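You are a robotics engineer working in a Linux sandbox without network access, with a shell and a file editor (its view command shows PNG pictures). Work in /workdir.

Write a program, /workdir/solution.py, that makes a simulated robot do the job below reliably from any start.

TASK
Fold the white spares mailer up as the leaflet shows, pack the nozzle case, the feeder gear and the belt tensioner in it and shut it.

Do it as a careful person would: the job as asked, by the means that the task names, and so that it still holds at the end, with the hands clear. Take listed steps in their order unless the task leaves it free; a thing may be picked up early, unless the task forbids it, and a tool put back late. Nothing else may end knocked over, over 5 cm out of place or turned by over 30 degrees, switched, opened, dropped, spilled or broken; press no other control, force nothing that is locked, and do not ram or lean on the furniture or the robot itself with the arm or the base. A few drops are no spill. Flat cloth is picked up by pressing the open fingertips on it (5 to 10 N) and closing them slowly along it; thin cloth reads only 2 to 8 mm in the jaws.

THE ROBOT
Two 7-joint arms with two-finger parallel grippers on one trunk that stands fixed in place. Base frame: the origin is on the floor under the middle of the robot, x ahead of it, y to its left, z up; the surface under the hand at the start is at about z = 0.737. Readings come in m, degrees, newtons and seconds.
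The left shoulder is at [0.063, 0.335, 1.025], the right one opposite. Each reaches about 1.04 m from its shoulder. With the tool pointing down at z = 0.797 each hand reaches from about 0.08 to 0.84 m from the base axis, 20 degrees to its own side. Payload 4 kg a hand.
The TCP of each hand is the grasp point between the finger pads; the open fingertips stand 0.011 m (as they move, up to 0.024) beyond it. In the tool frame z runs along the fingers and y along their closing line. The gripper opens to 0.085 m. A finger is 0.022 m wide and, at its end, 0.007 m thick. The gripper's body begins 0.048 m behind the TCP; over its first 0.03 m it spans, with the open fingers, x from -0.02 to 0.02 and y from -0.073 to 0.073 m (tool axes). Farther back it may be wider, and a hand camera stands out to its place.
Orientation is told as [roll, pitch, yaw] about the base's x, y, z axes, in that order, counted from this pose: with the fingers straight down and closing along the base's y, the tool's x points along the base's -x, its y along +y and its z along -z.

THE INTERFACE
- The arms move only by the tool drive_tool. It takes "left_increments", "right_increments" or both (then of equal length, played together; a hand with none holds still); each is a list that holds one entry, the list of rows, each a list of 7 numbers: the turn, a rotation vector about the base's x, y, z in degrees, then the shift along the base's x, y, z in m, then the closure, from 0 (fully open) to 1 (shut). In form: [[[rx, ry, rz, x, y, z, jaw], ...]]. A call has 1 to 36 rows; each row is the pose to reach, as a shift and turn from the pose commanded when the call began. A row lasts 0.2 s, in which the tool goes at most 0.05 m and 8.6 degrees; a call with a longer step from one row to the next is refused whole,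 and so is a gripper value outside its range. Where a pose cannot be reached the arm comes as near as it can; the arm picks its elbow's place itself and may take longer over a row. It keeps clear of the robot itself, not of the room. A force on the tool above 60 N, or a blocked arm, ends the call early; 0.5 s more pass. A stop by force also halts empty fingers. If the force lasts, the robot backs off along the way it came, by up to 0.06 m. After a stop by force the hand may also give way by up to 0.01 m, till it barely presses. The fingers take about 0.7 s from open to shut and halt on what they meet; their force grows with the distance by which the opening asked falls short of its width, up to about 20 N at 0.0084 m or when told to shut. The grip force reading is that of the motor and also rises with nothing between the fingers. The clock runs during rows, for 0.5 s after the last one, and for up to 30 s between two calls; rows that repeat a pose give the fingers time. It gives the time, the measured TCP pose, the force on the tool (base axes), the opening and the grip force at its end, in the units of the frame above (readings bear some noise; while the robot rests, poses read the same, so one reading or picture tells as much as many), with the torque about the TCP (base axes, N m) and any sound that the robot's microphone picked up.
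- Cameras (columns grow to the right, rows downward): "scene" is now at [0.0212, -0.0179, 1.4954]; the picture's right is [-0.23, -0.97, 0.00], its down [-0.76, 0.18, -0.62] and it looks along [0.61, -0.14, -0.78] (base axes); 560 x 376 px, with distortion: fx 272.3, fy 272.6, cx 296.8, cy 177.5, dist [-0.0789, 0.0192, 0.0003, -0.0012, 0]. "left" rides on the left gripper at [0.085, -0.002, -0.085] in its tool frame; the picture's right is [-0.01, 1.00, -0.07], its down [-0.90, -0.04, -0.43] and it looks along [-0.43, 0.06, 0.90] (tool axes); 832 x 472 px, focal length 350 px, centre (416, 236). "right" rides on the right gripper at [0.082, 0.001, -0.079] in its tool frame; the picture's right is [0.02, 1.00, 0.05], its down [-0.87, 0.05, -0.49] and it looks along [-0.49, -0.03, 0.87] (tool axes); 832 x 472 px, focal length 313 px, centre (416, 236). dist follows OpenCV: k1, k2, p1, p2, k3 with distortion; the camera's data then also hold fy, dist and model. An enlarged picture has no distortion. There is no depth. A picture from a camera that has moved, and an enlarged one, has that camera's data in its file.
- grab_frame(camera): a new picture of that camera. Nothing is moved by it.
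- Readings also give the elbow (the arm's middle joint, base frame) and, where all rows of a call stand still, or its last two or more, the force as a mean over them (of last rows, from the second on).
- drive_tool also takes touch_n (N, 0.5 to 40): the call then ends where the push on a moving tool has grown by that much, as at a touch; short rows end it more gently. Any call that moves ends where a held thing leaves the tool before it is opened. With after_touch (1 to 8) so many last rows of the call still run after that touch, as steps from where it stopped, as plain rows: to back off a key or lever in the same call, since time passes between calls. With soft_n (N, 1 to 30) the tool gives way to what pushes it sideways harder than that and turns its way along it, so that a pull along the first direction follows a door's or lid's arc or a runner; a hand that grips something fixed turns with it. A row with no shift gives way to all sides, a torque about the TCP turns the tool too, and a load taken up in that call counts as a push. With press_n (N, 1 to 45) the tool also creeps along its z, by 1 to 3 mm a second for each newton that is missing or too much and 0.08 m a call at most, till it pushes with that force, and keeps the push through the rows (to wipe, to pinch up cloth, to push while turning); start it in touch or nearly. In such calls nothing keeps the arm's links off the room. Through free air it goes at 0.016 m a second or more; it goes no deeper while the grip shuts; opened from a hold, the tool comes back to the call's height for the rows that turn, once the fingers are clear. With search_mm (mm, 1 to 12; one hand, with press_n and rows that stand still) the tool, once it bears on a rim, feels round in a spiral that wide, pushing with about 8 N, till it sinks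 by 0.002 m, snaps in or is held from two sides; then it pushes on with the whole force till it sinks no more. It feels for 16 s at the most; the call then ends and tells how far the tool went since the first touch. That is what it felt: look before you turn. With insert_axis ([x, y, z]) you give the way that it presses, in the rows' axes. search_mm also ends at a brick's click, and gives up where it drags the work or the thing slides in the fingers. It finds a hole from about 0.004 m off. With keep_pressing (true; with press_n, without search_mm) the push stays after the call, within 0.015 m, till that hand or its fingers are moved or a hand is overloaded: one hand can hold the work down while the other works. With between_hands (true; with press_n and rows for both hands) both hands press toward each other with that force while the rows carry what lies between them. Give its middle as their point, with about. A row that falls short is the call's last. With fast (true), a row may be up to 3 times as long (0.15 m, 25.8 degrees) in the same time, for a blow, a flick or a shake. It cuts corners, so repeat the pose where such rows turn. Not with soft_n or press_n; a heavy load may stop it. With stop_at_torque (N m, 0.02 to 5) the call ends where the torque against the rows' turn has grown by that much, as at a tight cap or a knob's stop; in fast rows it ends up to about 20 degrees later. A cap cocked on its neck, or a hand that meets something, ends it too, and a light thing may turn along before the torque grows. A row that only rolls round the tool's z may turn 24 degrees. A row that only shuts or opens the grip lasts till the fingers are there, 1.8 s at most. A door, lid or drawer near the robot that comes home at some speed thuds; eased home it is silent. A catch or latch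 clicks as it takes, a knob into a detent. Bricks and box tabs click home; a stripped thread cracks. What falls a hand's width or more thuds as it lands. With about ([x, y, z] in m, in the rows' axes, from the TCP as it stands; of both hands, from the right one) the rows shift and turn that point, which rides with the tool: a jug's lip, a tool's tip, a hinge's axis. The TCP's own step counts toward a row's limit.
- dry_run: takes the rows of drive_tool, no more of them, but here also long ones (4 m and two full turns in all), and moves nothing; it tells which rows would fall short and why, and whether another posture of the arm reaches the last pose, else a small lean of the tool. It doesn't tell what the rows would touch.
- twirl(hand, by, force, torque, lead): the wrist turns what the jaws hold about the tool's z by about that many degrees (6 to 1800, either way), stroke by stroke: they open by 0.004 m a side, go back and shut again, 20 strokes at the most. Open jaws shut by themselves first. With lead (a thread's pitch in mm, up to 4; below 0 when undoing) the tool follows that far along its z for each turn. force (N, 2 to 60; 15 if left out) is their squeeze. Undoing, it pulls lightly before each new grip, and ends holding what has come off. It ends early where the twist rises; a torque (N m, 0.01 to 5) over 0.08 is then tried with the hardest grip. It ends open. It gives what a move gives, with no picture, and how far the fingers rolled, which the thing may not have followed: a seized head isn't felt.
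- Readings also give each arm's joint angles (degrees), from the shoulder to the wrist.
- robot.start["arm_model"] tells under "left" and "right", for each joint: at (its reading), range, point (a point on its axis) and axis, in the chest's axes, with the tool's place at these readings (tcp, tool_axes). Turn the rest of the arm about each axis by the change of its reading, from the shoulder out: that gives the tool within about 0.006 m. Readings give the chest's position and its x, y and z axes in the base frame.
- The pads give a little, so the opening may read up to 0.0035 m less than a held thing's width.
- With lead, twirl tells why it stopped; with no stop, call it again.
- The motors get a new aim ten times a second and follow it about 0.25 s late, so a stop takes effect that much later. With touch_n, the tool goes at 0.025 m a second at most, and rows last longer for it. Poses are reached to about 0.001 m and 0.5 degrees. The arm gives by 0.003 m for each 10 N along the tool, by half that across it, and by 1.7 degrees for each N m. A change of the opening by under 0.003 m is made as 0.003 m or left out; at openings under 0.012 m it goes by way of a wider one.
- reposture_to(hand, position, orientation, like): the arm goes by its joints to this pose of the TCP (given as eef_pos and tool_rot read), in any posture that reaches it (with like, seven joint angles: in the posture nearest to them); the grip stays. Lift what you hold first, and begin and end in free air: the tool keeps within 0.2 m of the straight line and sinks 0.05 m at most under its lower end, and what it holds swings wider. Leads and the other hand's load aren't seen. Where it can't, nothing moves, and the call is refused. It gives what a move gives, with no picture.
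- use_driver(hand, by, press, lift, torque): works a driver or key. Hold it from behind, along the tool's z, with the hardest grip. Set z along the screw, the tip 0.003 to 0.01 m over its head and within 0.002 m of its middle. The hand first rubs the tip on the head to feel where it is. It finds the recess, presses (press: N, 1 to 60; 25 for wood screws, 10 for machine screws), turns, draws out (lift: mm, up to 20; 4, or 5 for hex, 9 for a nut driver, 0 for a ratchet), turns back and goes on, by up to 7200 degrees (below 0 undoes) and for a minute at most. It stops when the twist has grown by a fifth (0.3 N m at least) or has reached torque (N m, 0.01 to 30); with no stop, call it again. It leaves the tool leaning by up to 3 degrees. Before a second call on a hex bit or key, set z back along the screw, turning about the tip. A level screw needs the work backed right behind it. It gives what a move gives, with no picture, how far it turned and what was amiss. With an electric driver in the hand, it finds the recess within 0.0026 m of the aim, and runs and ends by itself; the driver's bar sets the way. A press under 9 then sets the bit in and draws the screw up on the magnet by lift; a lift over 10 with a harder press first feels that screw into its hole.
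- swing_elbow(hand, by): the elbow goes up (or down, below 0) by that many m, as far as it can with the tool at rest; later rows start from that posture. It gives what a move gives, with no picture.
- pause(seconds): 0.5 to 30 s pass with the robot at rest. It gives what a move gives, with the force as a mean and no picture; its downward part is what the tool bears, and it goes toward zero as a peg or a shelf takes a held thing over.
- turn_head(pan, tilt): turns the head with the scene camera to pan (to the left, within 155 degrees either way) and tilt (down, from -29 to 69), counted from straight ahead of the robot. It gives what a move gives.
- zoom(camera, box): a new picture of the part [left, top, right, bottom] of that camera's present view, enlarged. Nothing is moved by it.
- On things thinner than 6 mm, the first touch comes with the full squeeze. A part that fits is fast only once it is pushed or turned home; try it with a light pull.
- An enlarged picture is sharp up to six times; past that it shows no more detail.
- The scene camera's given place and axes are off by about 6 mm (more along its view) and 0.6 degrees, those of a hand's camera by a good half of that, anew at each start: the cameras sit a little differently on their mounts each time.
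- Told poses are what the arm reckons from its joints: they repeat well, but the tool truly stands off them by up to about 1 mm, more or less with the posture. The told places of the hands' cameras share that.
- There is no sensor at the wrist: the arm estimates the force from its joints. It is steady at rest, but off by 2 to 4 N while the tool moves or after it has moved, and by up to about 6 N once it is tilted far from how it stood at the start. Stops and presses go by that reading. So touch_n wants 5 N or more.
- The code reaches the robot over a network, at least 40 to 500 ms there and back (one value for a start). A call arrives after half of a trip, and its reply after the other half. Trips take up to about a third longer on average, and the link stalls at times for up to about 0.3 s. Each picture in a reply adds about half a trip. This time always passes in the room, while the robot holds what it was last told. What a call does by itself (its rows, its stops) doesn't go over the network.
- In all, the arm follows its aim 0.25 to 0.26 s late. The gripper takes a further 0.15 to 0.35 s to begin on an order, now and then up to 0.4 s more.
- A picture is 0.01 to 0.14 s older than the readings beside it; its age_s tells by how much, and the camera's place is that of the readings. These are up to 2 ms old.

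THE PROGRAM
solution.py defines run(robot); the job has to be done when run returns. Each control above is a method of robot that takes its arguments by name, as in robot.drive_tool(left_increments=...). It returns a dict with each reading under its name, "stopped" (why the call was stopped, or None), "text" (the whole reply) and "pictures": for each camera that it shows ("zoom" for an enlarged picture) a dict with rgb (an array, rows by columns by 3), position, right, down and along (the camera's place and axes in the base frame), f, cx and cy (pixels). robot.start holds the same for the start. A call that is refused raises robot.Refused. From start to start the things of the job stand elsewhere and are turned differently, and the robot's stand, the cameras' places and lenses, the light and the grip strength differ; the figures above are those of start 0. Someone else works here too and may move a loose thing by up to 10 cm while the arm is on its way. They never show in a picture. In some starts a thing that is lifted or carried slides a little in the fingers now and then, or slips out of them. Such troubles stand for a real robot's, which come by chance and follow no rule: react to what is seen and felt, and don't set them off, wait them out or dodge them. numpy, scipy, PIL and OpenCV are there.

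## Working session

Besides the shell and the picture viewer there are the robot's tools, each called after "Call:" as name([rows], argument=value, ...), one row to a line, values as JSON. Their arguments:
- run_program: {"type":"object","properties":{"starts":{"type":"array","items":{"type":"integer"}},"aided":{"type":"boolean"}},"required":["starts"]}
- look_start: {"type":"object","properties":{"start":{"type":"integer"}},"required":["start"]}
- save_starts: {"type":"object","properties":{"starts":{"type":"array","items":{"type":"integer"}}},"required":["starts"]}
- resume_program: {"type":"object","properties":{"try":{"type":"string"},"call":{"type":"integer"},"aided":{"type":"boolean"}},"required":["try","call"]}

Start 0 reads:
time_s: 0.0
left_eef_pos: [0.3764, 0.006, 1.0111]
left_tool_rot: [0.0, 0.0, 0.0]
left_contact_force: [0.0, 0.0, 0.0]
left_moment: [0.0, 0.0, 0.0]
left_width: 0.0852
left_grasp_force: 0.1
left_joint angles: [29.2, 23.4, -24.1, 85.8, 9.9, 72.9, 125.5]
left_elbow: [0.2069, 0.255, 1.412]
right_eef_pos: [0.5341, -0.4606, 1.0243]
right_tool_rot: [0.0, 0.0, 0.0]
right_contact_force: [0.0, 0.0, 0.0]
right_moment: [0.0, 0.0, 0.0]
right_width: 0.0852
right_grasp_force: 0.1
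right_joint angles: [16.2, 32.7, 55.3, 78.0, -26.6, 82.8, -142.0]
right_elbow: [0.285, -0.273, 1.376]
chest position: [-0.0002, -0.0, 1.0248]
chest axes: [[1.0, -0.0003, 0.0], [0.0003, 1.0, 0.0], [0.0, 0.0, 1.0]]
head pan, tilt: [-13.1, 51.4]
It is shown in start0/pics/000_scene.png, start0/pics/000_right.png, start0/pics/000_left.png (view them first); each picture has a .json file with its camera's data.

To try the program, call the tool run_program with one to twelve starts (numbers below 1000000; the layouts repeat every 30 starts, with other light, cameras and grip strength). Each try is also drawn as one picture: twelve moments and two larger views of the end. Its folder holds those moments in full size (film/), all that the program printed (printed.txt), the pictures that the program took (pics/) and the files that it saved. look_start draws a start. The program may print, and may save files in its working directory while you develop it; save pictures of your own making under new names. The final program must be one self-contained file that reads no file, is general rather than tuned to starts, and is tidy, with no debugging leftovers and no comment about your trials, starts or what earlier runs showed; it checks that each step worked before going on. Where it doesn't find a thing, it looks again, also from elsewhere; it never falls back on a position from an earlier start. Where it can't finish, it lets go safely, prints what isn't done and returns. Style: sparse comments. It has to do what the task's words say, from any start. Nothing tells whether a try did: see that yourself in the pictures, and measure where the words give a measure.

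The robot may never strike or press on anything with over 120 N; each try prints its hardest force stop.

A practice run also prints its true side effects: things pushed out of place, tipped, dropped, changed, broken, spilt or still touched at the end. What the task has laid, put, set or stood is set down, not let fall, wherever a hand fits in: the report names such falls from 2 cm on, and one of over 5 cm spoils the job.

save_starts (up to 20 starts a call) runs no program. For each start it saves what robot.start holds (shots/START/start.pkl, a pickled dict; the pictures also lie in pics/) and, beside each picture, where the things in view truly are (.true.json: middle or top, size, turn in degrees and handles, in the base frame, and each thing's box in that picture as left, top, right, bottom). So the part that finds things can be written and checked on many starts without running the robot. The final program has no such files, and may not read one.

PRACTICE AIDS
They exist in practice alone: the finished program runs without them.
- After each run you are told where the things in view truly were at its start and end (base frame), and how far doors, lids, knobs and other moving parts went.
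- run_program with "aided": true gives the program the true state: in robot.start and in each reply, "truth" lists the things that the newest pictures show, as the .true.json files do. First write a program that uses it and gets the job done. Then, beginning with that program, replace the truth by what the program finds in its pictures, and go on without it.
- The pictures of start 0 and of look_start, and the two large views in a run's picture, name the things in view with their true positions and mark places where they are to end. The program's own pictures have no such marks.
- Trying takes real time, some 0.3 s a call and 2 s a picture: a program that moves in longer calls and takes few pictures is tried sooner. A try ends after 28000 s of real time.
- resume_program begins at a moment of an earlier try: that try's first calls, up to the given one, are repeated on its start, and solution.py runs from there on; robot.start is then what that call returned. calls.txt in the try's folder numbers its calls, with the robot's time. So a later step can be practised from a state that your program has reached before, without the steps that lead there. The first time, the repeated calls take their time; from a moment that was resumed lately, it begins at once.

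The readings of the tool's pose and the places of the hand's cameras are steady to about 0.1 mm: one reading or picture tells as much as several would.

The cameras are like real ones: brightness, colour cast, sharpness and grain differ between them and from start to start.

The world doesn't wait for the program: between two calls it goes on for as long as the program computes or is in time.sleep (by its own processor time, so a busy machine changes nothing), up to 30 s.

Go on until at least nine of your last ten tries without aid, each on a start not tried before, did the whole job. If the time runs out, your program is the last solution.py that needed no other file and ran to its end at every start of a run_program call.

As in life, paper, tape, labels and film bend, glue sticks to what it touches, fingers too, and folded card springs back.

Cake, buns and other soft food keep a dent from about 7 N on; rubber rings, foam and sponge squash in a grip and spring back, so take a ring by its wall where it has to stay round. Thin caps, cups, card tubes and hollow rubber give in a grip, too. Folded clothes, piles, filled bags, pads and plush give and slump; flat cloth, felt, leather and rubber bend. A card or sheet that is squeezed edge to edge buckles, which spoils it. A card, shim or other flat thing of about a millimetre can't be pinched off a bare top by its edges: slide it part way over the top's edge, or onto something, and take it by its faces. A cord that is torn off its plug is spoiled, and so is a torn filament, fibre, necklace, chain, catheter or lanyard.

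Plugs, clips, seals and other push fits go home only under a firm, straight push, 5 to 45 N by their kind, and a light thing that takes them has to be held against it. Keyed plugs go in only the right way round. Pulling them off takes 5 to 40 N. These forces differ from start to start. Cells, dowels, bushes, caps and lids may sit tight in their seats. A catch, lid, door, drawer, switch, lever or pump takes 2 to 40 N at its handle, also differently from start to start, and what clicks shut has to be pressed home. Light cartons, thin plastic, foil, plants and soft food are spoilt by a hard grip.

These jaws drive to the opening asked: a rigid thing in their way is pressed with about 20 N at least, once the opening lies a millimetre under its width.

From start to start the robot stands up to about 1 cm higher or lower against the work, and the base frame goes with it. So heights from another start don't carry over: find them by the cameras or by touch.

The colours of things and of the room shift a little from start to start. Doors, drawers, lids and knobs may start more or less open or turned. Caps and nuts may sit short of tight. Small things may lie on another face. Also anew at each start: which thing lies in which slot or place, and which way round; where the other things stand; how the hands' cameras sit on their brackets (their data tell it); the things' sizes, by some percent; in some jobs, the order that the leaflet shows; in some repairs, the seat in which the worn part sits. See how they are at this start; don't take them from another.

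```bash
cd /workdir && ls -laR . | head -50 && cat start0/pics/*.json
```

```text
.:
total 16
drwxr-xr-x  4 agent agent 4096 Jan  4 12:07 .
drwxr-xr-x 22 root  root  4096 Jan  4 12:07 ..
drwxr-xr-x  2 agent agent 4096 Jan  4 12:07 pics
drwxr-xr-x  3 agent agent 4096 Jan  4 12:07 start0

./pics:
total 8
drwxr-xr-x 2 agent agent 4096 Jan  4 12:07 .
drwxr-xr-x 4 agent agent 4096 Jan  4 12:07 ..

./start0:
total 12
drwxr-xr-x 3 agent agent 4096 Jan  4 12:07 .
drwxr-xr-x 4 agent agent 4096 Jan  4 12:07 ..
drwxr-xr-x 2 agent agent 4096 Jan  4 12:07 pics

./start0/pics:
total 1304
drwxr-xr-x 2 agent agent   4096 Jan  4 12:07 .
drwxr-xr-x 3 agent agent   4096 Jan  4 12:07 ..
-rw-r--r-- 1 agent agent    195 Jan  1  1970 000_left.json
-rw-r--r-- 1 agent agent 491015 Jan  1  1970 000_left.png
-rw-r--r-- 1 agent agent    199 Jan  1  1970 000_right.json
-rw-r--r-- 1 agent agent 491654 Jan  1  1970 000_right.png
-rw-r--r-- 1 agent agent    278 Jan  1  1970 000_scene.json
-rw-r--r-- 1 agent agent 324467 Jan  1  1970 000_scene.png
{"position": [0.2919, 0.0046, 1.0953], "right": [0.0122, 0.9974, 0.0719], "down": [0.9023, -0.042, 0.429], "along": [0.431, 0.0597, -0.9004], "f": 350.0, "cx": 416.0, "cy": 236.0, "age_s": 0.046}{"position": [0.4515, -0.4609, 1.104], "right": [-0.0213, 0.9984, -0.0517], "down": [0.8688, 0.044, 0.4932], "along": [0.4947, -0.0344, -0.8684], "f": 313.1, "cx": 416.0, "cy": 236.0, "age_s": 0.032}{"position": [0.0212, -0.0179, 1.4954], "right": [-0.2264, -0.974, 0.0], "down": [-0.7614, 0.1769, -0.6237], "along": [0.6075, -0.1412, -0.7817], "f": 272.3, "cx": 296.8, "cy": 177.5, "fy": 272.6, "dist": [-0.0789, 0.0192, 0.0003, -0.0012, 0], "model": "radial", "age_s": 0.034}
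```

View /workdir/start0/pics/000_scene.png

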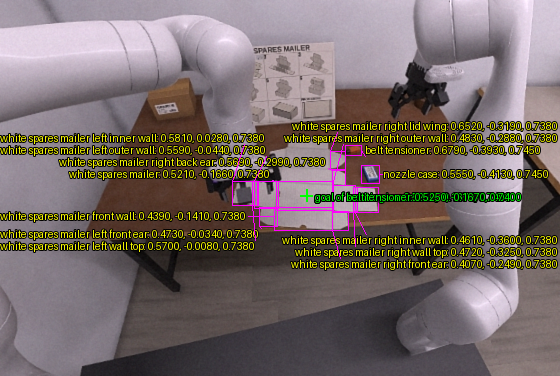

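View /workdir/start0/pics/000_right.png

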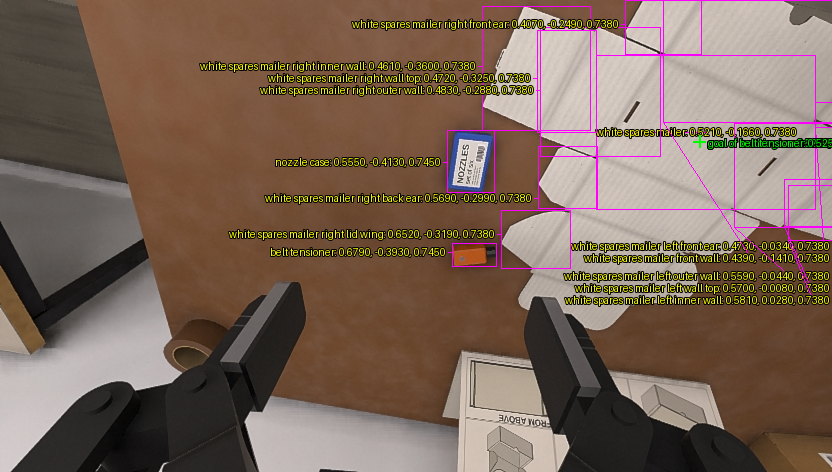

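View /workdir/start0/pics/000_left.png

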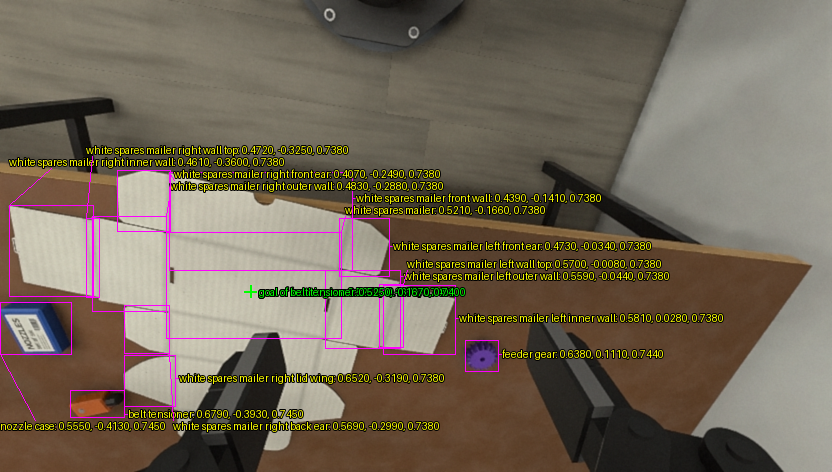

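Call:
save_starts(starts=[0,1,2,3,4,5,6,7,8,9,10,11,12,13,14,15,16,17,18,19])

```text
shots/0: start.pkl, pics/000_scene.true.json, pics/000_right.true.json, pics/000_left.true.json
shots/1: start.pkl, pics/000_scene.true.json, pics/000_right.true.json, pics/000_left.true.json
shots/2: start.pkl, pics/000_scene.true.json, pics/000_right.true.json, pics/000_left.true.json
shots/3: start.pkl, pics/000_scene.true.json, pics/000_right.true.json, pics/000_left.true.json
shots/4: start.pkl, pics/000_scene.true.json, pics/000_right.true.json, pics/000_left.true.json
shots/5: start.pkl, pics/000_scene.true.json, pics/000_right.true.json, pics/000_left.true.json
shots/6: start.pkl, pics/000_scene.true.json, pics/000_right.true.json, pics/000_left.true.json
shots/7: start.pkl, pics/000_scene.true.json, pics/000_right.true.json, pics/000_left.true.json
shots/8: start.pkl, pics/000_scene.true.json, pics/000_right.true.json, pics/000_left.true.json
shots/9: start.pkl, pics/000_scene.true.json, pics/000_right.true.json, pics/000_left.true.json
shots/10: start.pkl, pics/000_scene.true.json, pics/000_right.true.json, pics/000_left.true.json
shots/11: start.pkl, pics/000_scene.true.json, pics/000_right.true.json, pics/000_left.true.json
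shots/12: start.pkl, pics/000_scene.true.json, pics/000_right.true.json, pics/000_left.true.json
shots/13: start.pkl, pics/000_scene.true.json, pics/000_right.true.json, pics/000_left.true.json
shots/14: start.pkl, pics/000_scene.true.json, pics/000_right.true.json, pics/000_left.true.json
shots/15: start.pkl, pics/000_scene.true.json, pics/000_right.true.json, pics/000_left.true.json
shots/16: start.pkl, pics/000_scene.true.json, pics/000_right.true.json, pics/000_left.true.json
shots/17: start.pkl, pics/000_scene.true.json, pics/000_right.true.json, pics/000_left.true.json
shots/18: start.pkl, pics/000_scene.true.json, pics/000_right.true.json, pics/000_left.true.json
shots/19: start.pkl, pics/000_scene.true.json, pics/000_right.true.json, pics/000_left.true.json
```

```bash
cd /workdir && ls -R shots | head -40; nproc; free -g; python3 -V; python3 -c "import cv2,scipy,numpy;print(cv2.__version__,scipy.__version__,numpy.__version__)"; pip list 2>/dev/null
```

```text
shots:
0
1
10
11
12
13
14
15
16
17
18
19
2
3
4
5
6
7
8
9

shots/0:
pics
start.pkl

shots/0/pics:
000_left.json
000_left.png
000_left.true.json
000_right.json
000_right.png
000_right.true.json
000_scene.json
000_scene.png
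000_scene.true.json

shots/1:
pics
start.pkl
2
               total        used        free      shared  buff/cache   available
Mem:               3           0           3           0           0           3
Swap:              0           0           0
Python 3.13.15
4.12.0 1.16.1 2.3.5
```

```bash
cd /workdir && python3 -c "
import json,pickle
for c in ['scene','left','right']:
    d=json.load(open(f'shots/0/pics/000_{c}.true.json'))
    print(c, type(d))
    for t in (d if isinstance(d,list) else d.items()): print('  ',t)
s=pickle.load(open('shots/0/start.pkl','rb'))
for k,v in s.items():
    if k!='pictures': print(k,':',v)
    else:
        for c,p in v.items(): print(c,{a:(b if a!='rgb' else b.shape) for a,b in p.items()})
"; python3 -c "
import pkgutil
print([m.name for m in pkgutil.iter_modules() if 'site-packages' in str(m.module_finder)])"
```

```text
scene <class 'dict'>
   ('time_s', 0.0)
   ('things', [{'name': 'white spares mailer', 'centre': [0.521, -0.166, 0.738], 'size': [0.186, 0.103, 0.003], 'yaw': -107.0, 'tilt': 0, 'foot_top_z': [0.737, 0.74], 'box': [276, 181, 333, 210]}, {'name': 'nozzle case', 'centre': [0.555, -0.413, 0.745], 'size': [0.065, 0.042, 0.017], 'yaw': 177.0, 'tilt': 0, 'foot_top_z': [0.737, 0.754], 'box': [361, 165, 379, 183]}, {'name': 'white spares mailer inside', 'top': [0.525, -0.167, 0.74], 'size': [0.142, 0.076], 'yaw': -107.0}, {'name': 'feeder gear', 'centre': [0.638, 0.111, 0.744], 'size': [0.041, 0.041, 0.015], 'yaw': 45.0, 'tilt': 0, 'foot_top_z': [0.737, 0.752]}, {'name': 'belt tensioner', 'centre': [0.679, -0.393, 0.745], 'size': [0.056, 0.024, 0.017], 'yaw': 101.0, 'tilt': 0, 'foot_top_z': [0.737, 0.754], 'box': [345, 145, 361, 155]}, {'name': 'white spares mailer left front ear', 'centre': [0.473, -0.034, 0.738], 'handles':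 [[0.482, -0.019, 0.738]], 'moves': 'turns', 'axis': [0.96, -0.29, 0.0], 'pivot': [0.465, -0.055, 0.738], 'now': -0.0, 'shut_open': [90.0, 0.0], 'box': [259, 207, 277, 226]}, {'name': 'white spares mailer right inner wall', 'centre': [0.461, -0.36, 0.738], 'handles': [[0.454, -0.385, 0.738]], 'moves': 'turns', 'axis': [-0.96, 0.29, 0.0], 'pivot': [0.471, -0.328, 0.738], 'now': -0.0, 'shut_open': [90.0, 0.0], 'box': [355, 187, 378, 212]}, {'name': 'white spares mailer front wall', 'centre': [0.439, -0.141, 0.738], 'moves': 'turns', 'axis': [0.29, 0.96, 0.0], 'pivot': [0.472, -0.151, 0.738], 'now': 0.0, 'shut_open': [90.0, 0.0], 'box': [274, 207, 332, 230]}, {'name': 'white spares mailer right wall top', 'centre': [0.472, -0.325, 0.738], 'moves': 'turns', 'axis': [-0.96, 0.29, 0.0], 'pivot': [0.473, -0.321, 0.738], 'now': -0.0, 'shut_open': [90.0, 0.0], 'box': [353, 187, 357, 211]}, {'name': 'white spares mailer right back ear', 'centre': [0.569, -0.299, 0.738], 'handles': [[0.56, -0.314, 0.738]], 'moves': 'turns', 'axis': [-0.96, 0.29, 0.0], 'pivot': [0.577, -0.278, 0.738], 'now': 0.0, 'shut_open': [90.0, 0.0], 'box': [332, 170, 345, 185]}, {'name': 'white spares mailer left outer wall', 'centre': [0.559, -0.044, 0.738], 'moves': 'turns', 'axis': [0.96, -0.29, 0.0], 'pivot': [0.548, -0.077, 0.738], 'now': -0.0, 'shut_open': [90.0, 0.0], 'box': [254, 181, 278, 208]}, {'name': 'white spares mailer left wall top', 'centre': [0.57, -0.008, 0.738], 'moves': 'turns', 'axis': [0.96, -0.29, 0.0], 'pivot': [0.569, -0.011, 0.738], 'now': -0.0, 'shut_open': [90.0, 0.0], 'box': [252, 181, 258, 205]}, {'name': 'white spares mailer right outer wall', 'centre': [0.483, -0.288, 0.738], 'moves': 'turns', 'axis': [-0.96, 0.29, 0.0], 'pivot': [0.494, -0.255, 0.738], 'now': -0.0, 'shut_open':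 [90.0, 0.0], 'box': [332, 185, 355, 212]}, {'name': 'white spares mailer right lid wing', 'centre': [0.652, -0.319, 0.738], 'handles': [[0.653, -0.347, 0.738]], 'moves': 'turns', 'axis': [-0.96, 0.29, 0.0], 'pivot': [0.658, -0.294, 0.738], 'now': 0.0, 'shut_open': [90.0, 0.0], 'box': [330, 151, 345, 169]}, {'name': 'white spares mailer left inner wall', 'centre': [0.581, 0.028, 0.738], 'handles': [[0.588, 0.053, 0.738]], 'moves': 'turns', 'axis': [0.96, -0.29, 0.0], 'pivot': [0.571, -0.005, 0.738], 'now': -0.0, 'shut_open': [90.0, 0.0], 'box': [232, 181, 257, 205]}, {'name': 'white spares mailer right front ear', 'centre': [0.407, -0.249, 0.738], 'handles': [[0.406, -0.266, 0.738]], 'moves': 'turns', 'axis': [-0.96, 0.29, 0.0], 'pivot': [0.412, -0.227, 0.738], 'now': -0.0, 'shut_open': [90.0, 0.0], 'box': [332, 211, 348, 230]}])
left <class 'dict'>
   ('time_s', 0.0)
   ('things', [{'name': 'white spares mailer', 'centre': [0.521, -0.166, 0.738], 'size': [0.186, 0.103, 0.003], 'yaw': -107.0, 'tilt': 0, 'foot_top_z': [0.737, 0.74], 'box': [166, 232, 341, 338]}, {'name': 'nozzle case', 'centre': [0.555, -0.413, 0.745], 'size': [0.065, 0.042, 0.017], 'yaw': 177.0, 'tilt': 0, 'foot_top_z': [0.737, 0.754], 'box': [0, 302, 71, 354]}, {'name': 'white spares mailer inside', 'top': [0.525, -0.167, 0.74], 'size': [0.142, 0.076], 'yaw': -107.0}, {'name': 'feeder gear', 'centre': [0.638, 0.111, 0.744], 'size': [0.041, 0.041, 0.015], 'yaw': 45.0, 'tilt': 0, 'foot_top_z': [0.737, 0.752], 'box': [465, 340, 498, 371]}, {'name': 'belt tensioner', 'centre': [0.679, -0.393, 0.745], 'size': [0.056, 0.024, 0.017], 'yaw': 101.0, 'tilt': 0, 'foot_top_z': [0.737, 0.754], 'box': [70, 390, 124, 417]}, {'name': 'white spares mailer left front ear', 'centre': [0.473, -0.034, 0.738], 'handles': [[0.482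, -0.019, 0.738]], 'moves': 'turns', 'axis': [0.96, -0.29, 0.0], 'pivot': [0.465, -0.055, 0.738], 'now': -0.0, 'shut_open': [90.0, 0.0], 'box': [339, 218, 389, 276]}, {'name': 'white spares mailer right inner wall', 'centre': [0.461, -0.36, 0.738], 'handles': [[0.454, -0.385, 0.738]], 'moves': 'turns', 'axis': [-0.96, 0.29, 0.0], 'pivot': [0.471, -0.328, 0.738], 'now': -0.0, 'shut_open': [90.0, 0.0], 'box': [9, 205, 93, 296]}, {'name': 'white spares mailer front wall', 'centre': [0.439, -0.141, 0.738], 'moves': 'turns', 'axis': [0.29, 0.96, 0.0], 'pivot': [0.472, -0.151, 0.738], 'now': 0.0, 'shut_open': [90.0, 0.0], 'box': [169, 172, 352, 270]}, {'name': 'white spares mailer right wall top', 'centre': [0.472, -0.325, 0.738], 'moves': 'turns', 'axis': [-0.96, 0.29, 0.0], 'pivot': [0.473, -0.321, 0.738], 'now': -0.0, 'shut_open': [90.0, 0.0], 'box': [86, 218, 99, 297]}, {'name': 'white spares mailer right back ear', 'centre': [0.569, -0.299, 0.738], 'handles': [[0.56, -0.314, 0.738]], 'moves': 'turns', 'axis': [-0.96, 0.29, 0.0], 'pivot': [0.577, -0.278, 0.738], 'now': 0.0, 'shut_open': [90.0, 0.0], 'box': [124, 305, 169, 353]}, {'name': 'white spares mailer left outer wall', 'centre': [0.559, -0.044, 0.738], 'moves': 'turns', 'axis': [0.96, -0.29, 0.0], 'pivot': [0.548, -0.077, 0.738], 'now': -0.0, 'shut_open': [90.0, 0.0], 'box': [325, 270, 400, 348]}, {'name': 'white spares mailer left wall top', 'centre': [0.57, -0.008, 0.738], 'moves': 'turns', 'axis': [0.96, -0.29, 0.0], 'pivot': [0.569, -0.011, 0.738], 'now': -0.0, 'shut_open': [90.0, 0.0], 'box': [379, 284, 403, 347]}, {'name': 'white spares mailer right outer wall', 'centre': [0.483, -0.288, 0.738], 'moves': 'turns', 'axis': [-0.96, 0.29, 0.0], 'pivot': [0.494, -0.255, 0.738], 'now': -0.0, 'shut_open': [90.0, 0.0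], 'box': [92, 216, 166, 311]}, {'name': 'white spares mailer right lid wing', 'centre': [0.652, -0.319, 0.738], 'handles': [[0.653, -0.347, 0.738]], 'moves': 'turns', 'axis': [-0.96, 0.29, 0.0], 'pivot': [0.658, -0.294, 0.738], 'now': 0.0, 'shut_open': [90.0, 0.0], 'box': [124, 355, 175, 406]}, {'name': 'white spares mailer left inner wall', 'centre': [0.581, 0.028, 0.738], 'handles': [[0.588, 0.053, 0.738]], 'moves': 'turns', 'axis': [0.96, -0.29, 0.0], 'pivot': [0.571, -0.005, 0.738], 'now': -0.0, 'shut_open': [90.0, 0.0], 'box': [383, 285, 455, 354]}, {'name': 'white spares mailer right front ear', 'centre': [0.407, -0.249, 0.738], 'handles': [[0.406, -0.266, 0.738]], 'moves': 'turns', 'axis': [-0.96, 0.29, 0.0], 'pivot': [0.412, -0.227, 0.738], 'now': -0.0, 'shut_open': [90.0, 0.0], 'box': [117, 170, 170, 231]}])
right <class 'dict'>
   ('time_s', 0.0)
   ('things', [{'name': 'white spares mailer', 'centre': [0.521, -0.166, 0.738], 'size': [0.186, 0.103, 0.003], 'yaw': -107.0, 'tilt': 0, 'foot_top_z': [0.737, 0.74], 'box': [596, 55, 815, 209]}, {'name': 'nozzle case', 'centre': [0.555, -0.413, 0.745], 'size': [0.065, 0.042, 0.017], 'yaw': 177.0, 'tilt': 0, 'foot_top_z': [0.737, 0.754], 'box': [447, 130, 494, 192]}, {'name': 'white spares mailer inside', 'top': [0.525, -0.167, 0.74], 'size': [0.142, 0.076], 'yaw': -107.0}, {'name': 'feeder gear', 'centre': [0.638, 0.111, 0.744], 'size': [0.041, 0.041, 0.015], 'yaw': 45.0, 'tilt': 0, 'foot_top_z': [0.737, 0.752]}, {'name': 'belt tensioner', 'centre': [0.679, -0.393, 0.745], 'size': [0.056, 0.024, 0.017], 'yaw': 101.0, 'tilt': 0, 'foot_top_z': [0.737, 0.754], 'box': [452, 243, 496, 266]}, {'name': 'white spares mailer left front ear', 'centre': [0.473, -0.034, 0.738], 'handles': [[0.482, -0.019, 0.738]], 'moves': 'turns',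 'axis': [0.96, -0.29, 0.0], 'pivot': [0.465, -0.055, 0.738], 'now': -0.0, 'shut_open': [90.0, 0.0], 'box': [815, 102, 832, 127]}, {'name': 'white spares mailer right inner wall', 'centre': [0.461, -0.36, 0.738], 'handles': [[0.454, -0.385, 0.738]], 'moves': 'turns', 'axis': [-0.96, 0.29, 0.0], 'pivot': [0.471, -0.328, 0.738], 'now': -0.0, 'shut_open': [90.0, 0.0], 'box': [482, 6, 590, 130]}, {'name': 'white spares mailer front wall', 'centre': [0.439, -0.141, 0.738], 'moves': 'turns', 'axis': [0.29, 0.96, 0.0], 'pivot': [0.472, -0.151, 0.738], 'now': 0.0, 'shut_open': [90.0, 0.0], 'box': [663, 0, 832, 122]}, {'name': 'white spares mailer right wall top', 'centre': [0.472, -0.325, 0.738], 'moves': 'turns', 'axis': [-0.96, 0.29, 0.0], 'pivot': [0.473, -0.321, 0.738], 'now': -0.0, 'shut_open': [90.0, 0.0], 'box': [537, 30, 596, 132]}, {'name': 'white spares mailer right back ear', 'centre': [0.569, -0.299, 0.738], 'handles': [[0.56, -0.314, 0.738]], 'moves': 'turns', 'axis': [-0.96, 0.29, 0.0], 'pivot': [0.577, -0.278, 0.738], 'now': 0.0, 'shut_open': [90.0, 0.0], 'box': [538, 146, 597, 208]}, {'name': 'white spares mailer left outer wall', 'centre': [0.559, -0.044, 0.738], 'moves': 'turns', 'axis': [0.96, -0.29, 0.0], 'pivot': [0.548, -0.077, 0.738], 'now': -0.0, 'shut_open': [90.0, 0.0], 'box': [734, 123, 832, 227]}, {'name': 'white spares mailer left wall top', 'centre': [0.57, -0.008, 0.738], 'moves': 'turns', 'axis': [0.96, -0.29, 0.0], 'pivot': [0.569, -0.011, 0.738], 'now': -0.0, 'shut_open': [90.0, 0.0], 'box': [784, 179, 832, 226]}, {'name': 'white spares mailer right outer wall', 'centre': [0.483, -0.288, 0.738], 'moves': 'turns', 'axis': [-0.96, 0.29, 0.0], 'pivot': [0.494, -0.255, 0.738], 'now': -0.0, 'shut_open': [90.0, 0.0], 'box': [540, 27, 660, 156]}, {'name':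 'white spares mailer right lid wing', 'centre': [0.652, -0.319, 0.738], 'handles': [[0.653, -0.347, 0.738]], 'moves': 'turns', 'axis': [-0.96, 0.29, 0.0], 'pivot': [0.658, -0.294, 0.738], 'now': 0.0, 'shut_open': [90.0, 0.0], 'box': [501, 210, 570, 268]}, {'name': 'white spares mailer left inner wall', 'centre': [0.581, 0.028, 0.738], 'handles': [[0.588, 0.053, 0.738]], 'moves': 'turns', 'axis': [0.96, -0.29, 0.0], 'pivot': [0.571, -0.005, 0.738], 'now': -0.0, 'shut_open': [90.0, 0.0], 'box': [788, 185, 832, 240]}, {'name': 'white spares mailer right front ear', 'centre': [0.407, -0.249, 0.738], 'handles': [[0.406, -0.266, 0.738]], 'moves': 'turns', 'axis': [-0.96, 0.29, 0.0], 'pivot': [0.412, -0.227, 0.738], 'now': -0.0, 'shut_open': [90.0, 0.0], 'box': [625, 0, 701, 54]}])
stopped : None
text : time_s: 0.0
left_eef_pos: [0.3764, 0.006, 1.0111]
left_tool_rot: [0.0, 0.0, 0.0]
left_contact_force: [0.0, 0.0, 0.0]
left_moment: [0.0, 0.0, 0.0]
left_width: 0.0852
left_grasp_force: 0.1
left_joint angles: [29.2, 23.4, -24.1, 85.8, 9.9, 72.9, 125.5]
left_elbow: [0.2069, 0.255, 1.412]
right_eef_pos: [0.5341, -0.4606, 1.0243]
right_tool_rot: [0.0, 0.0, 0.0]
right_contact_force: [0.0, 0.0, 0.0]
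right_moment: [0.0, 0.0, 0.0]
right_width: 0.0852
right_grasp_force: 0.1
right_joint angles: [16.2, 32.7, 55.3, 78.0, -26.6, 82.8, -142.0]
right_elbow: [0.285, -0.273, 1.376]
chest position: [-0.0002, -0.0, 1.0248]
chest axes: [[1.0, -0.0003, 0.0], [0.0003, 1.0, 0.0], [0.0, 0.0, 1.0]]
head pan, tilt: [-13.1, 51.4]
time_s : 0.0
left_eef_pos : [0.3764, 0.006, 1.0111]
left_tool_rot : [0.0, 0.0, 0.0]
left_contact_force : [0.0, 0.0, 0.0]
left_moment : [0.0, 0.0, 0.0]
left_width : 0.0852
left_grasp_force : 0.1
left_joint angles : [29.2, 23.4, -24.1, 85.8, 9.9, 72.9, 125.5]
left_elbow : [0.2069, 0.255, 1.412]
right_eef_pos : [0.5341, -0.4606, 1.0243]
right_tool_rot : [0.0, 0.0, 0.0]
right_contact_force : [0.0, 0.0, 0.0]
right_moment : [0.0, 0.0, 0.0]
right_width : 0.0852
right_grasp_force : 0.1
right_joint angles : [16.2, 32.7, 55.3, 78.0, -26.6, 82.8, -142.0]
right_elbow : [0.285, -0.273, 1.376]
chest position : [-0.0002, -0.0, 1.0248]
chest axes : [[1.0, -0.0003, 0.0], [0.0003, 1.0, 0.0], [0.0, 0.0, 1.0]]
head pan, tilt : [-13.1, 51.4]
scene {'position': array([ 0.0212, -0.0179,  1.4954]), 'right': array([-0.2264, -0.974 ,  0.    ]), 'down': array([-0.7614,  0.1769, -0.6237]), 'along': array([ 0.6075, -0.1412, -0.7817]), 'f': 272.3, 'cx': 296.8, 'cy': 177.5, 'fy': 272.6, 'dist': array([-0.0789,  0.0192,  0.0003, -0.0012,  0.    ]), 'model': 'radial', 'age_s': 0.034, 'rgb': (376, 560, 3)}
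right {'position': array([ 0.4515, -0.4609,  1.104 ]), 'right': array([-0.0213,  0.9984, -0.0517]), 'down': array([0.8688, 0.044 , 0.4932]), 'along': array([ 0.4947, -0.0344, -0.8684]), 'f': 313.1, 'cx': 416.0, 'cy': 236.0, 'age_s': 0.032, 'rgb': (472, 832, 3)}
left {'position': array([0.2919, 0.0046, 1.0953]), 'right': array([0.0122, 0.9974, 0.0719]), 'down': array([ 0.9023, -0.042 ,  0.429 ]), 'along': array([ 0.431 ,  0.0597, -0.9004]), 'f': 350.0, 'cx': 416.0, 'cy': 236.0, 'age_s': 0.046, 'rgb': (472, 832, 3)}
arm_model : {'left': {'at': [29.21, 23.42, -24.15, 85.76, 9.86, 72.91, 125.5], 'range': [[-175.0, 175.0], [-126.0, 126.0], [-175.0, 175.0], [2.0, 145.0], [-175.0, 175.0], [-117.0, 117.0], [-175.0, 175.0]], 'point': [[0.06, 0.33, -0.1284], [0.0626, 0.3347, 0.0], [0.1387, 0.2994, 0.1931], [0.2068, 0.2547, 0.3871], [0.3176, 0.0887, 0.3269], [0.3763, 0.0062, 0.2958], [0.3763, 0.0062, 0.1283]], 'axis': [[0.0, 0.0, -1.0], [0.488, 0.8728, 0.0], [0.3469, -0.194, 0.9176], [0.773, 0.6133, -0.1626], [0.5554, -0.7779, -0.2939], [0.8141, 0.5808, 0.001], [0.0008, 0.0007, -1.0]], 'slides': [False, False, False, False, False, False, False], 'tcp': [0.3764, 0.0063, -0.0137], 'tool_axes': [[-1.0, 0.0, -0.0008], [0.0, 1.0, 0.0007], [0.0008, 0.0007, -1.0]]}, 'right': {'at': [16.17, 32.69, 55.3, 77.97, -26.59, 82.76, -142.03], 'range': [[-175.0, 175.0], [-126.0, 126.0], [-175.0, 175.0], [2.0, 145.0], [-175.0, 175.0], [-117.0, 117.0], [-175.0, 175.0]], 'point': [[0.06, -0.33, -0.1284], [0.0615, -0.3352, 0.0], [0.1724, -0.3096, 0.1771], [0.2848, -0.2733, 0.3513], [0.451, -0.3958, 0.3223], [0.534, -0.4603, 0.309], [0.5342, -0.4603, 0.1416]], 'axis': [[0.0, 0.0, 1.0], [-0.2785, 0.9604, 0.0], [-0.5188, -0.1504, -0.8416], [0.506, 0.7395, -0.444], [-0.7821, 0.6104, 0.1254], [0.6153, 0.7883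, 0.0001], [-0.0006, 0.0004, 1.0]], 'slides': [False, False, False, False, False, False, False], 'tcp': [0.5343, -0.4603, -0.0005], 'tool_axes': [[-1.0, 0.0, -0.0006], [0.0, 1.0, -0.0004], [0.0006, -0.0004, -1.0]]}}
['OpenGL', 'PIL', 'absl', 'etils', 'fsspec', 'glfw', 'importlib_resources', 'mujoco', 'numpy', 'scipy', 'typing_extensions', 'zipp']
```

Call:
save_starts(starts=[20,21,22,23,24,25,26,27,28,29])

```text
shots/20: start.pkl, pics/000_scene.true.json, pics/000_right.true.json, pics/000_left.true.json
shots/21: start.pkl, pics/000_scene.true.json, pics/000_right.true.json, pics/000_left.true.json
shots/22: start.pkl, pics/000_scene.true.json, pics/000_right.true.json, pics/000_left.true.json
shots/23: start.pkl, pics/000_scene.true.json, pics/000_right.true.json, pics/000_left.true.json
shots/24: start.pkl, pics/000_scene.true.json, pics/000_right.true.json, pics/000_left.true.json
shots/25: start.pkl, pics/000_scene.true.json, pics/000_right.true.json, pics/000_left.true.json
shots/26: start.pkl, pics/000_scene.true.json, pics/000_right.true.json, pics/000_left.true.json
shots/27: start.pkl, pics/000_scene.true.json, pics/000_right.true.json, pics/000_left.true.json
shots/28: start.pkl, pics/000_scene.true.json, pics/000_right.true.json, pics/000_left.true.json
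shots/29: start.pkl, pics/000_scene.true.json, pics/000_right.true.json, pics/000_left.true.json
```

```bash
cd /workdir && mkdir -p dev && python3 -c "
from PIL import Image
for k in range(3):
    W=Image.new('RGB',(560*3,376*4))
    for i in range(10):
        W.paste(Image.open(f'shots/{k*10+i}/pics/000_scene.png'),((i%3)*560,(i//3)*376))
    W.save(f'dev/scenes{k}.png')
import json,pickle
for s in range(30):
    T={}
    for c in ['scene','left','right']:
        for t in json.load(open(f'shots/{s}/pics/000_{c}.true.json'))['things']: T[t['name']]=t
    m=T['white spares mailer']
    st=pickle.load(open(f'shots/{s}/start.pkl','rb'))
    print(s,m['centre'],m['size'],m['yaw'],[ (n[:4],T[n]['centre'][:2],T[n]['size'],T[n]['yaw']) for n in ['nozzle case','feeder gear','belt tensioner'] if n in T], [n for n in T if 'mailer' not in n and n not in ['nozzle case','feeder gear','belt tensioner']])
"
```

```text
0 [0.521, -0.166, 0.738] [0.186, 0.103, 0.003] -107.0 [('nozz', [0.555, -0.413], [0.065, 0.042, 0.017], 177.0), ('feed', [0.638, 0.111], [0.041, 0.041, 0.015], 45.0), ('belt', [0.679, -0.393], [0.056, 0.024, 0.017], 101.0)] []
1 [0.565, -0.136, 0.737] [0.186, 0.103, 0.003] -102.0 [('nozz', [0.599, 0.264], [0.059, 0.038, 0.016], -33.0), ('feed', [0.577, -0.469], [0.047, 0.047, 0.016], 11.0), ('belt', [0.843, -0.345], [0.062, 0.027, 0.017], -33.0)] []
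2 [0.724, -0.113, 0.745] [0.186, 0.103, 0.003] 74.0 [('nozz', [0.529, -0.271], [0.064, 0.041, 0.017], 51.0), ('feed', [0.741, 0.185], [0.043, 0.043, 0.015], -35.0), ('belt', [0.422, -0.341], [0.056, 0.024, 0.017], 13.0)] []
3 [0.588, 0.048, 0.747] [0.186, 0.103, 0.003] -50.0 [('nozz', [0.611, 0.517], [0.059, 0.038, 0.015], -159.0), ('feed', [0.626, -0.286], [0.041, 0.041, 0.016], 48.0), ('belt', [0.81, -0.105], [0.061, 0.027, 0.016], -32.0)] []
4 [0.627, -0.115, 0.742] [0.186, 0.103, 0.003] -74.0 [('nozz', [0.552, -0.482], [0.067, 0.043, 0.015], 135.0), ('feed', [0.661, 0.259], [0.043, 0.043, 0.017], 85.0), ('belt', [0.722, -0.423], [0.065, 0.028, 0.016], 39.0)] []
5 [0.585, 0.013, 0.74] [0.186, 0.103, 0.003] -129.0 [('nozz', [0.801, -0.233], [0.064, 0.041, 0.017], -172.0), ('feed', [0.641, -0.285], [0.04, 0.04, 0.017], -118.0), ('belt', [0.587, 0.323], [0.064, 0.028, 0.017], 124.0)] []
6 [0.62, -0.176, 0.74] [0.186, 0.103, 0.003] -71.0 [('nozz', [0.474, -0.47], [0.058, 0.038, 0.015], -53.0), ('feed', [0.573, -0.5], [0.046, 0.046, 0.016], 164.0), ('belt', [0.796, 0.101], [0.059, 0.026, 0.016], -26.0)] []
7 [0.585, -0.04, 0.745] [0.186, 0.103, 0.003] -124.0 [('nozz', [0.662, -0.431], [0.062, 0.04, 0.015], -91.0), ('feed', [0.809, 0.109], [0.045, 0.045, 0.017], -98.0), ('belt', [0.507, -0.37], [0.061, 0.026, 0.016], 157.0)] []
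8 [0.552, 0.101, 0.749] [0.186, 0.103, 0.003] -67.0 [('nozz', [0.679, -0.274], [0.061, 0.039, 0.016], -71.0), ('feed', [0.525, 0.367], [0.045, 0.045, 0.016], 35.0), ('belt', [0.515, -0.166], [0.064, 0.028, 0.015], -141.0)] []
9 [0.619, 0.137, 0.747] [0.186, 0.103, 0.003] 133.0 [('nozz', [0.688, 0.381], [0.062, 0.04, 0.017], 94.0), ('feed', [0.688, -0.165], [0.04, 0.04, 0.016], -83.0), ('belt', [0.641, -0.273], [0.057, 0.025, 0.015], -90.0)] []
10 [0.594, -0.183, 0.739] [0.186, 0.103, 0.003] -106.0 [('nozz', [0.718, 0.223], [0.061, 0.039, 0.016], -6.0), ('feed', [0.459, -0.469], [0.045, 0.045, 0.016], -53.0), ('belt', [0.664, -0.411], [0.056, 0.024, 0.017], 77.0)] []
11 [0.531, -0.008, 0.743] [0.186, 0.103, 0.003] -65.0 [('nozz', [0.605, 0.299], [0.062, 0.04, 0.017], 147.0), ('feed', [0.726, -0.199], [0.044, 0.044, 0.016], 7.0), ('belt', [0.667, -0.31], [0.059, 0.026, 0.017], -105.0)] []
12 [0.609, 0.087, 0.74] [0.186, 0.103, 0.003] -99.0 [('nozz', [0.773, -0.238], [0.066, 0.043, 0.017], -125.0), ('feed', [0.625, 0.365], [0.04, 0.04, 0.015], -127.0), ('belt', [0.673, -0.244], [0.058, 0.025, 0.015], -146.0)] []
13 [0.601, -0.016, 0.743] [0.186, 0.103, 0.003] 134.0 [('nozz', [0.535, 0.204], [0.06, 0.039, 0.015], -58.0), ('feed', [0.609, -0.32], [0.044, 0.044, 0.016], 64.0), ('belt', [0.558, -0.358], [0.058, 0.025, 0.017], -55.0)] []
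14 [0.541, -0.091, 0.743] [0.186, 0.103, 0.003] -120.0 [('nozz', [0.623, 0.181], [0.062, 0.04, 0.016], -41.0), ('feed', [0.587, -0.426], [0.043, 0.043, 0.016], -153.0), ('belt', [0.704, -0.314], [0.061, 0.027, 0.016], 74.0)] []
15 [0.618, 0.2, 0.734] [0.186, 0.103, 0.003] -27.0 [('nozz', [0.499, 0.474], [0.062, 0.04, 0.017], 43.0), ('feed', [0.675, -0.077], [0.043, 0.043, 0.015], 49.0), ('belt', [0.843, -0.028], [0.064, 0.028, 0.017], -137.0)] []
16 [0.527, 0.14, 0.744] [0.186, 0.103, 0.003] -86.0 [('nozz', [0.644, 0.375], [0.063, 0.04, 0.017], 74.0), ('feed', [0.732, -0.15], [0.044, 0.044, 0.016], -81.0), ('belt', [0.581, -0.149], [0.058, 0.025, 0.015], -146.0)] []
17 [0.608, -0.185, 0.75] [0.186, 0.103, 0.003] 24.0 [('nozz', [0.52, -0.448], [0.061, 0.04, 0.016], -3.0), ('feed', [0.576, 0.192], [0.042, 0.042, 0.016], -126.0), ('belt', [0.562, -0.506], [0.058, 0.025, 0.015], 21.0)] []
18 [0.597, -0.126, 0.74] [0.186, 0.103, 0.003] -137.0 [('nozz', [0.508, -0.508], [0.06, 0.039, 0.017], -52.0), ('feed', [0.623, 0.196], [0.041, 0.041, 0.015], 144.0), ('belt', [0.658, -0.392], [0.058, 0.025, 0.016], 30.0)] []
19 [0.596, 0.062, 0.742] [0.186, 0.103, 0.003] -51.0 [('nozz', [0.603, -0.183], [0.059, 0.038, 0.017], -111.0), ('feed', [0.727, -0.273], [0.042, 0.042, 0.016], -176.0), ('belt', [0.695, 0.437], [0.057, 0.025, 0.016], 87.0)] []
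20 [0.57, 0.001, 0.742] [0.186, 0.103, 0.003] -113.0 [('nozz', [0.656, -0.369], [0.058, 0.037, 0.015], -112.0), ('feed', [0.771, 0.237], [0.045, 0.045, 0.016], 48.0), ('belt', [0.526, -0.294], [0.064, 0.028, 0.017], 35.0)] []
21 [0.596, -0.07, 0.743] [0.186, 0.103, 0.003] -84.0 [('nozz', [0.775, 0.205], [0.059, 0.038, 0.015], 95.0), ('feed', [0.678, -0.369], [0.046, 0.046, 0.017], 49.0), ('belt', [0.565, -0.376], [0.057, 0.025, 0.017], 6.0)] []
22 [0.559, 0.068, 0.736] [0.186, 0.103, 0.003] -79.0 [('nozz', [0.604, 0.411], [0.059, 0.038, 0.016], 161.0), ('feed', [0.683, -0.117], [0.043, 0.043, 0.016], -111.0), ('belt', [0.794, -0.097], [0.06, 0.026, 0.016], 109.0)] []
23 [0.604, -0.055, 0.733] [0.186, 0.103, 0.003] -66.0 [('nozz', [0.458, -0.145], [0.058, 0.037, 0.016], -165.0), ('feed', [0.569, -0.406], [0.043, 0.043, 0.015], 161.0), ('belt', [0.606, 0.379], [0.056, 0.024, 0.016], -34.0)] []
24 [0.68, 0.064, 0.738] [0.186, 0.103, 0.003] 118.0 [('nozz', [0.714, -0.276], [0.064, 0.041, 0.017], 57.0), ('feed', [0.546, 0.347], [0.041, 0.041, 0.015], -109.0), ('belt', [0.637, -0.234], [0.062, 0.027, 0.017], -100.0)] []
25 [0.526, 0.091, 0.748] [0.186, 0.103, 0.003] -91.0 [('nozz', [0.496, -0.236], [0.063, 0.041, 0.017], 129.0), ('feed', [0.718, -0.269], [0.042, 0.042, 0.016], 144.0), ('belt', [0.628, 0.45], [0.065, 0.028, 0.016], 125.0)] []
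26 [0.701, -0.011, 0.735] [0.186, 0.103, 0.003] 76.0 [('nozz', [0.641, 0.293], [0.066, 0.042, 0.015], 11.0), ('feed', [0.563, -0.337], [0.04, 0.04, 0.016], 119.0), ('belt', [0.659, -0.307], [0.062, 0.027, 0.016], 65.0)] []
27 [0.639, -0.118, 0.744] [0.186, 0.103, 0.003] -73.0 [('nozz', [0.691, 0.166], [0.067, 0.043, 0.016], 172.0), ('feed', [0.713, -0.474], [0.046, 0.046, 0.017], -65.0), ('belt', [0.497, -0.48], [0.056, 0.024, 0.016], -85.0)] []
28 [0.609, 0.212, 0.747] [0.186, 0.103, 0.003] -83.0 [('nozz', [0.474, 0.388], [0.06, 0.039, 0.017], 113.0), ('feed', [0.549, -0.224], [0.046, 0.046, 0.017], -100.0), ('belt', [0.666, -0.075], [0.06, 0.026, 0.016], -6.0)] []
29 [0.61, -0.132, 0.738] [0.186, 0.103, 0.003] -69.0 [('nozz', [0.695, 0.182], [0.06, 0.038, 0.016], 80.0), ('feed', [0.703, -0.411], [0.041, 0.041, 0.017], 31.0), ('belt', [0.487, -0.321], [0.059, 0.026, 0.017], 66.0)] []
```

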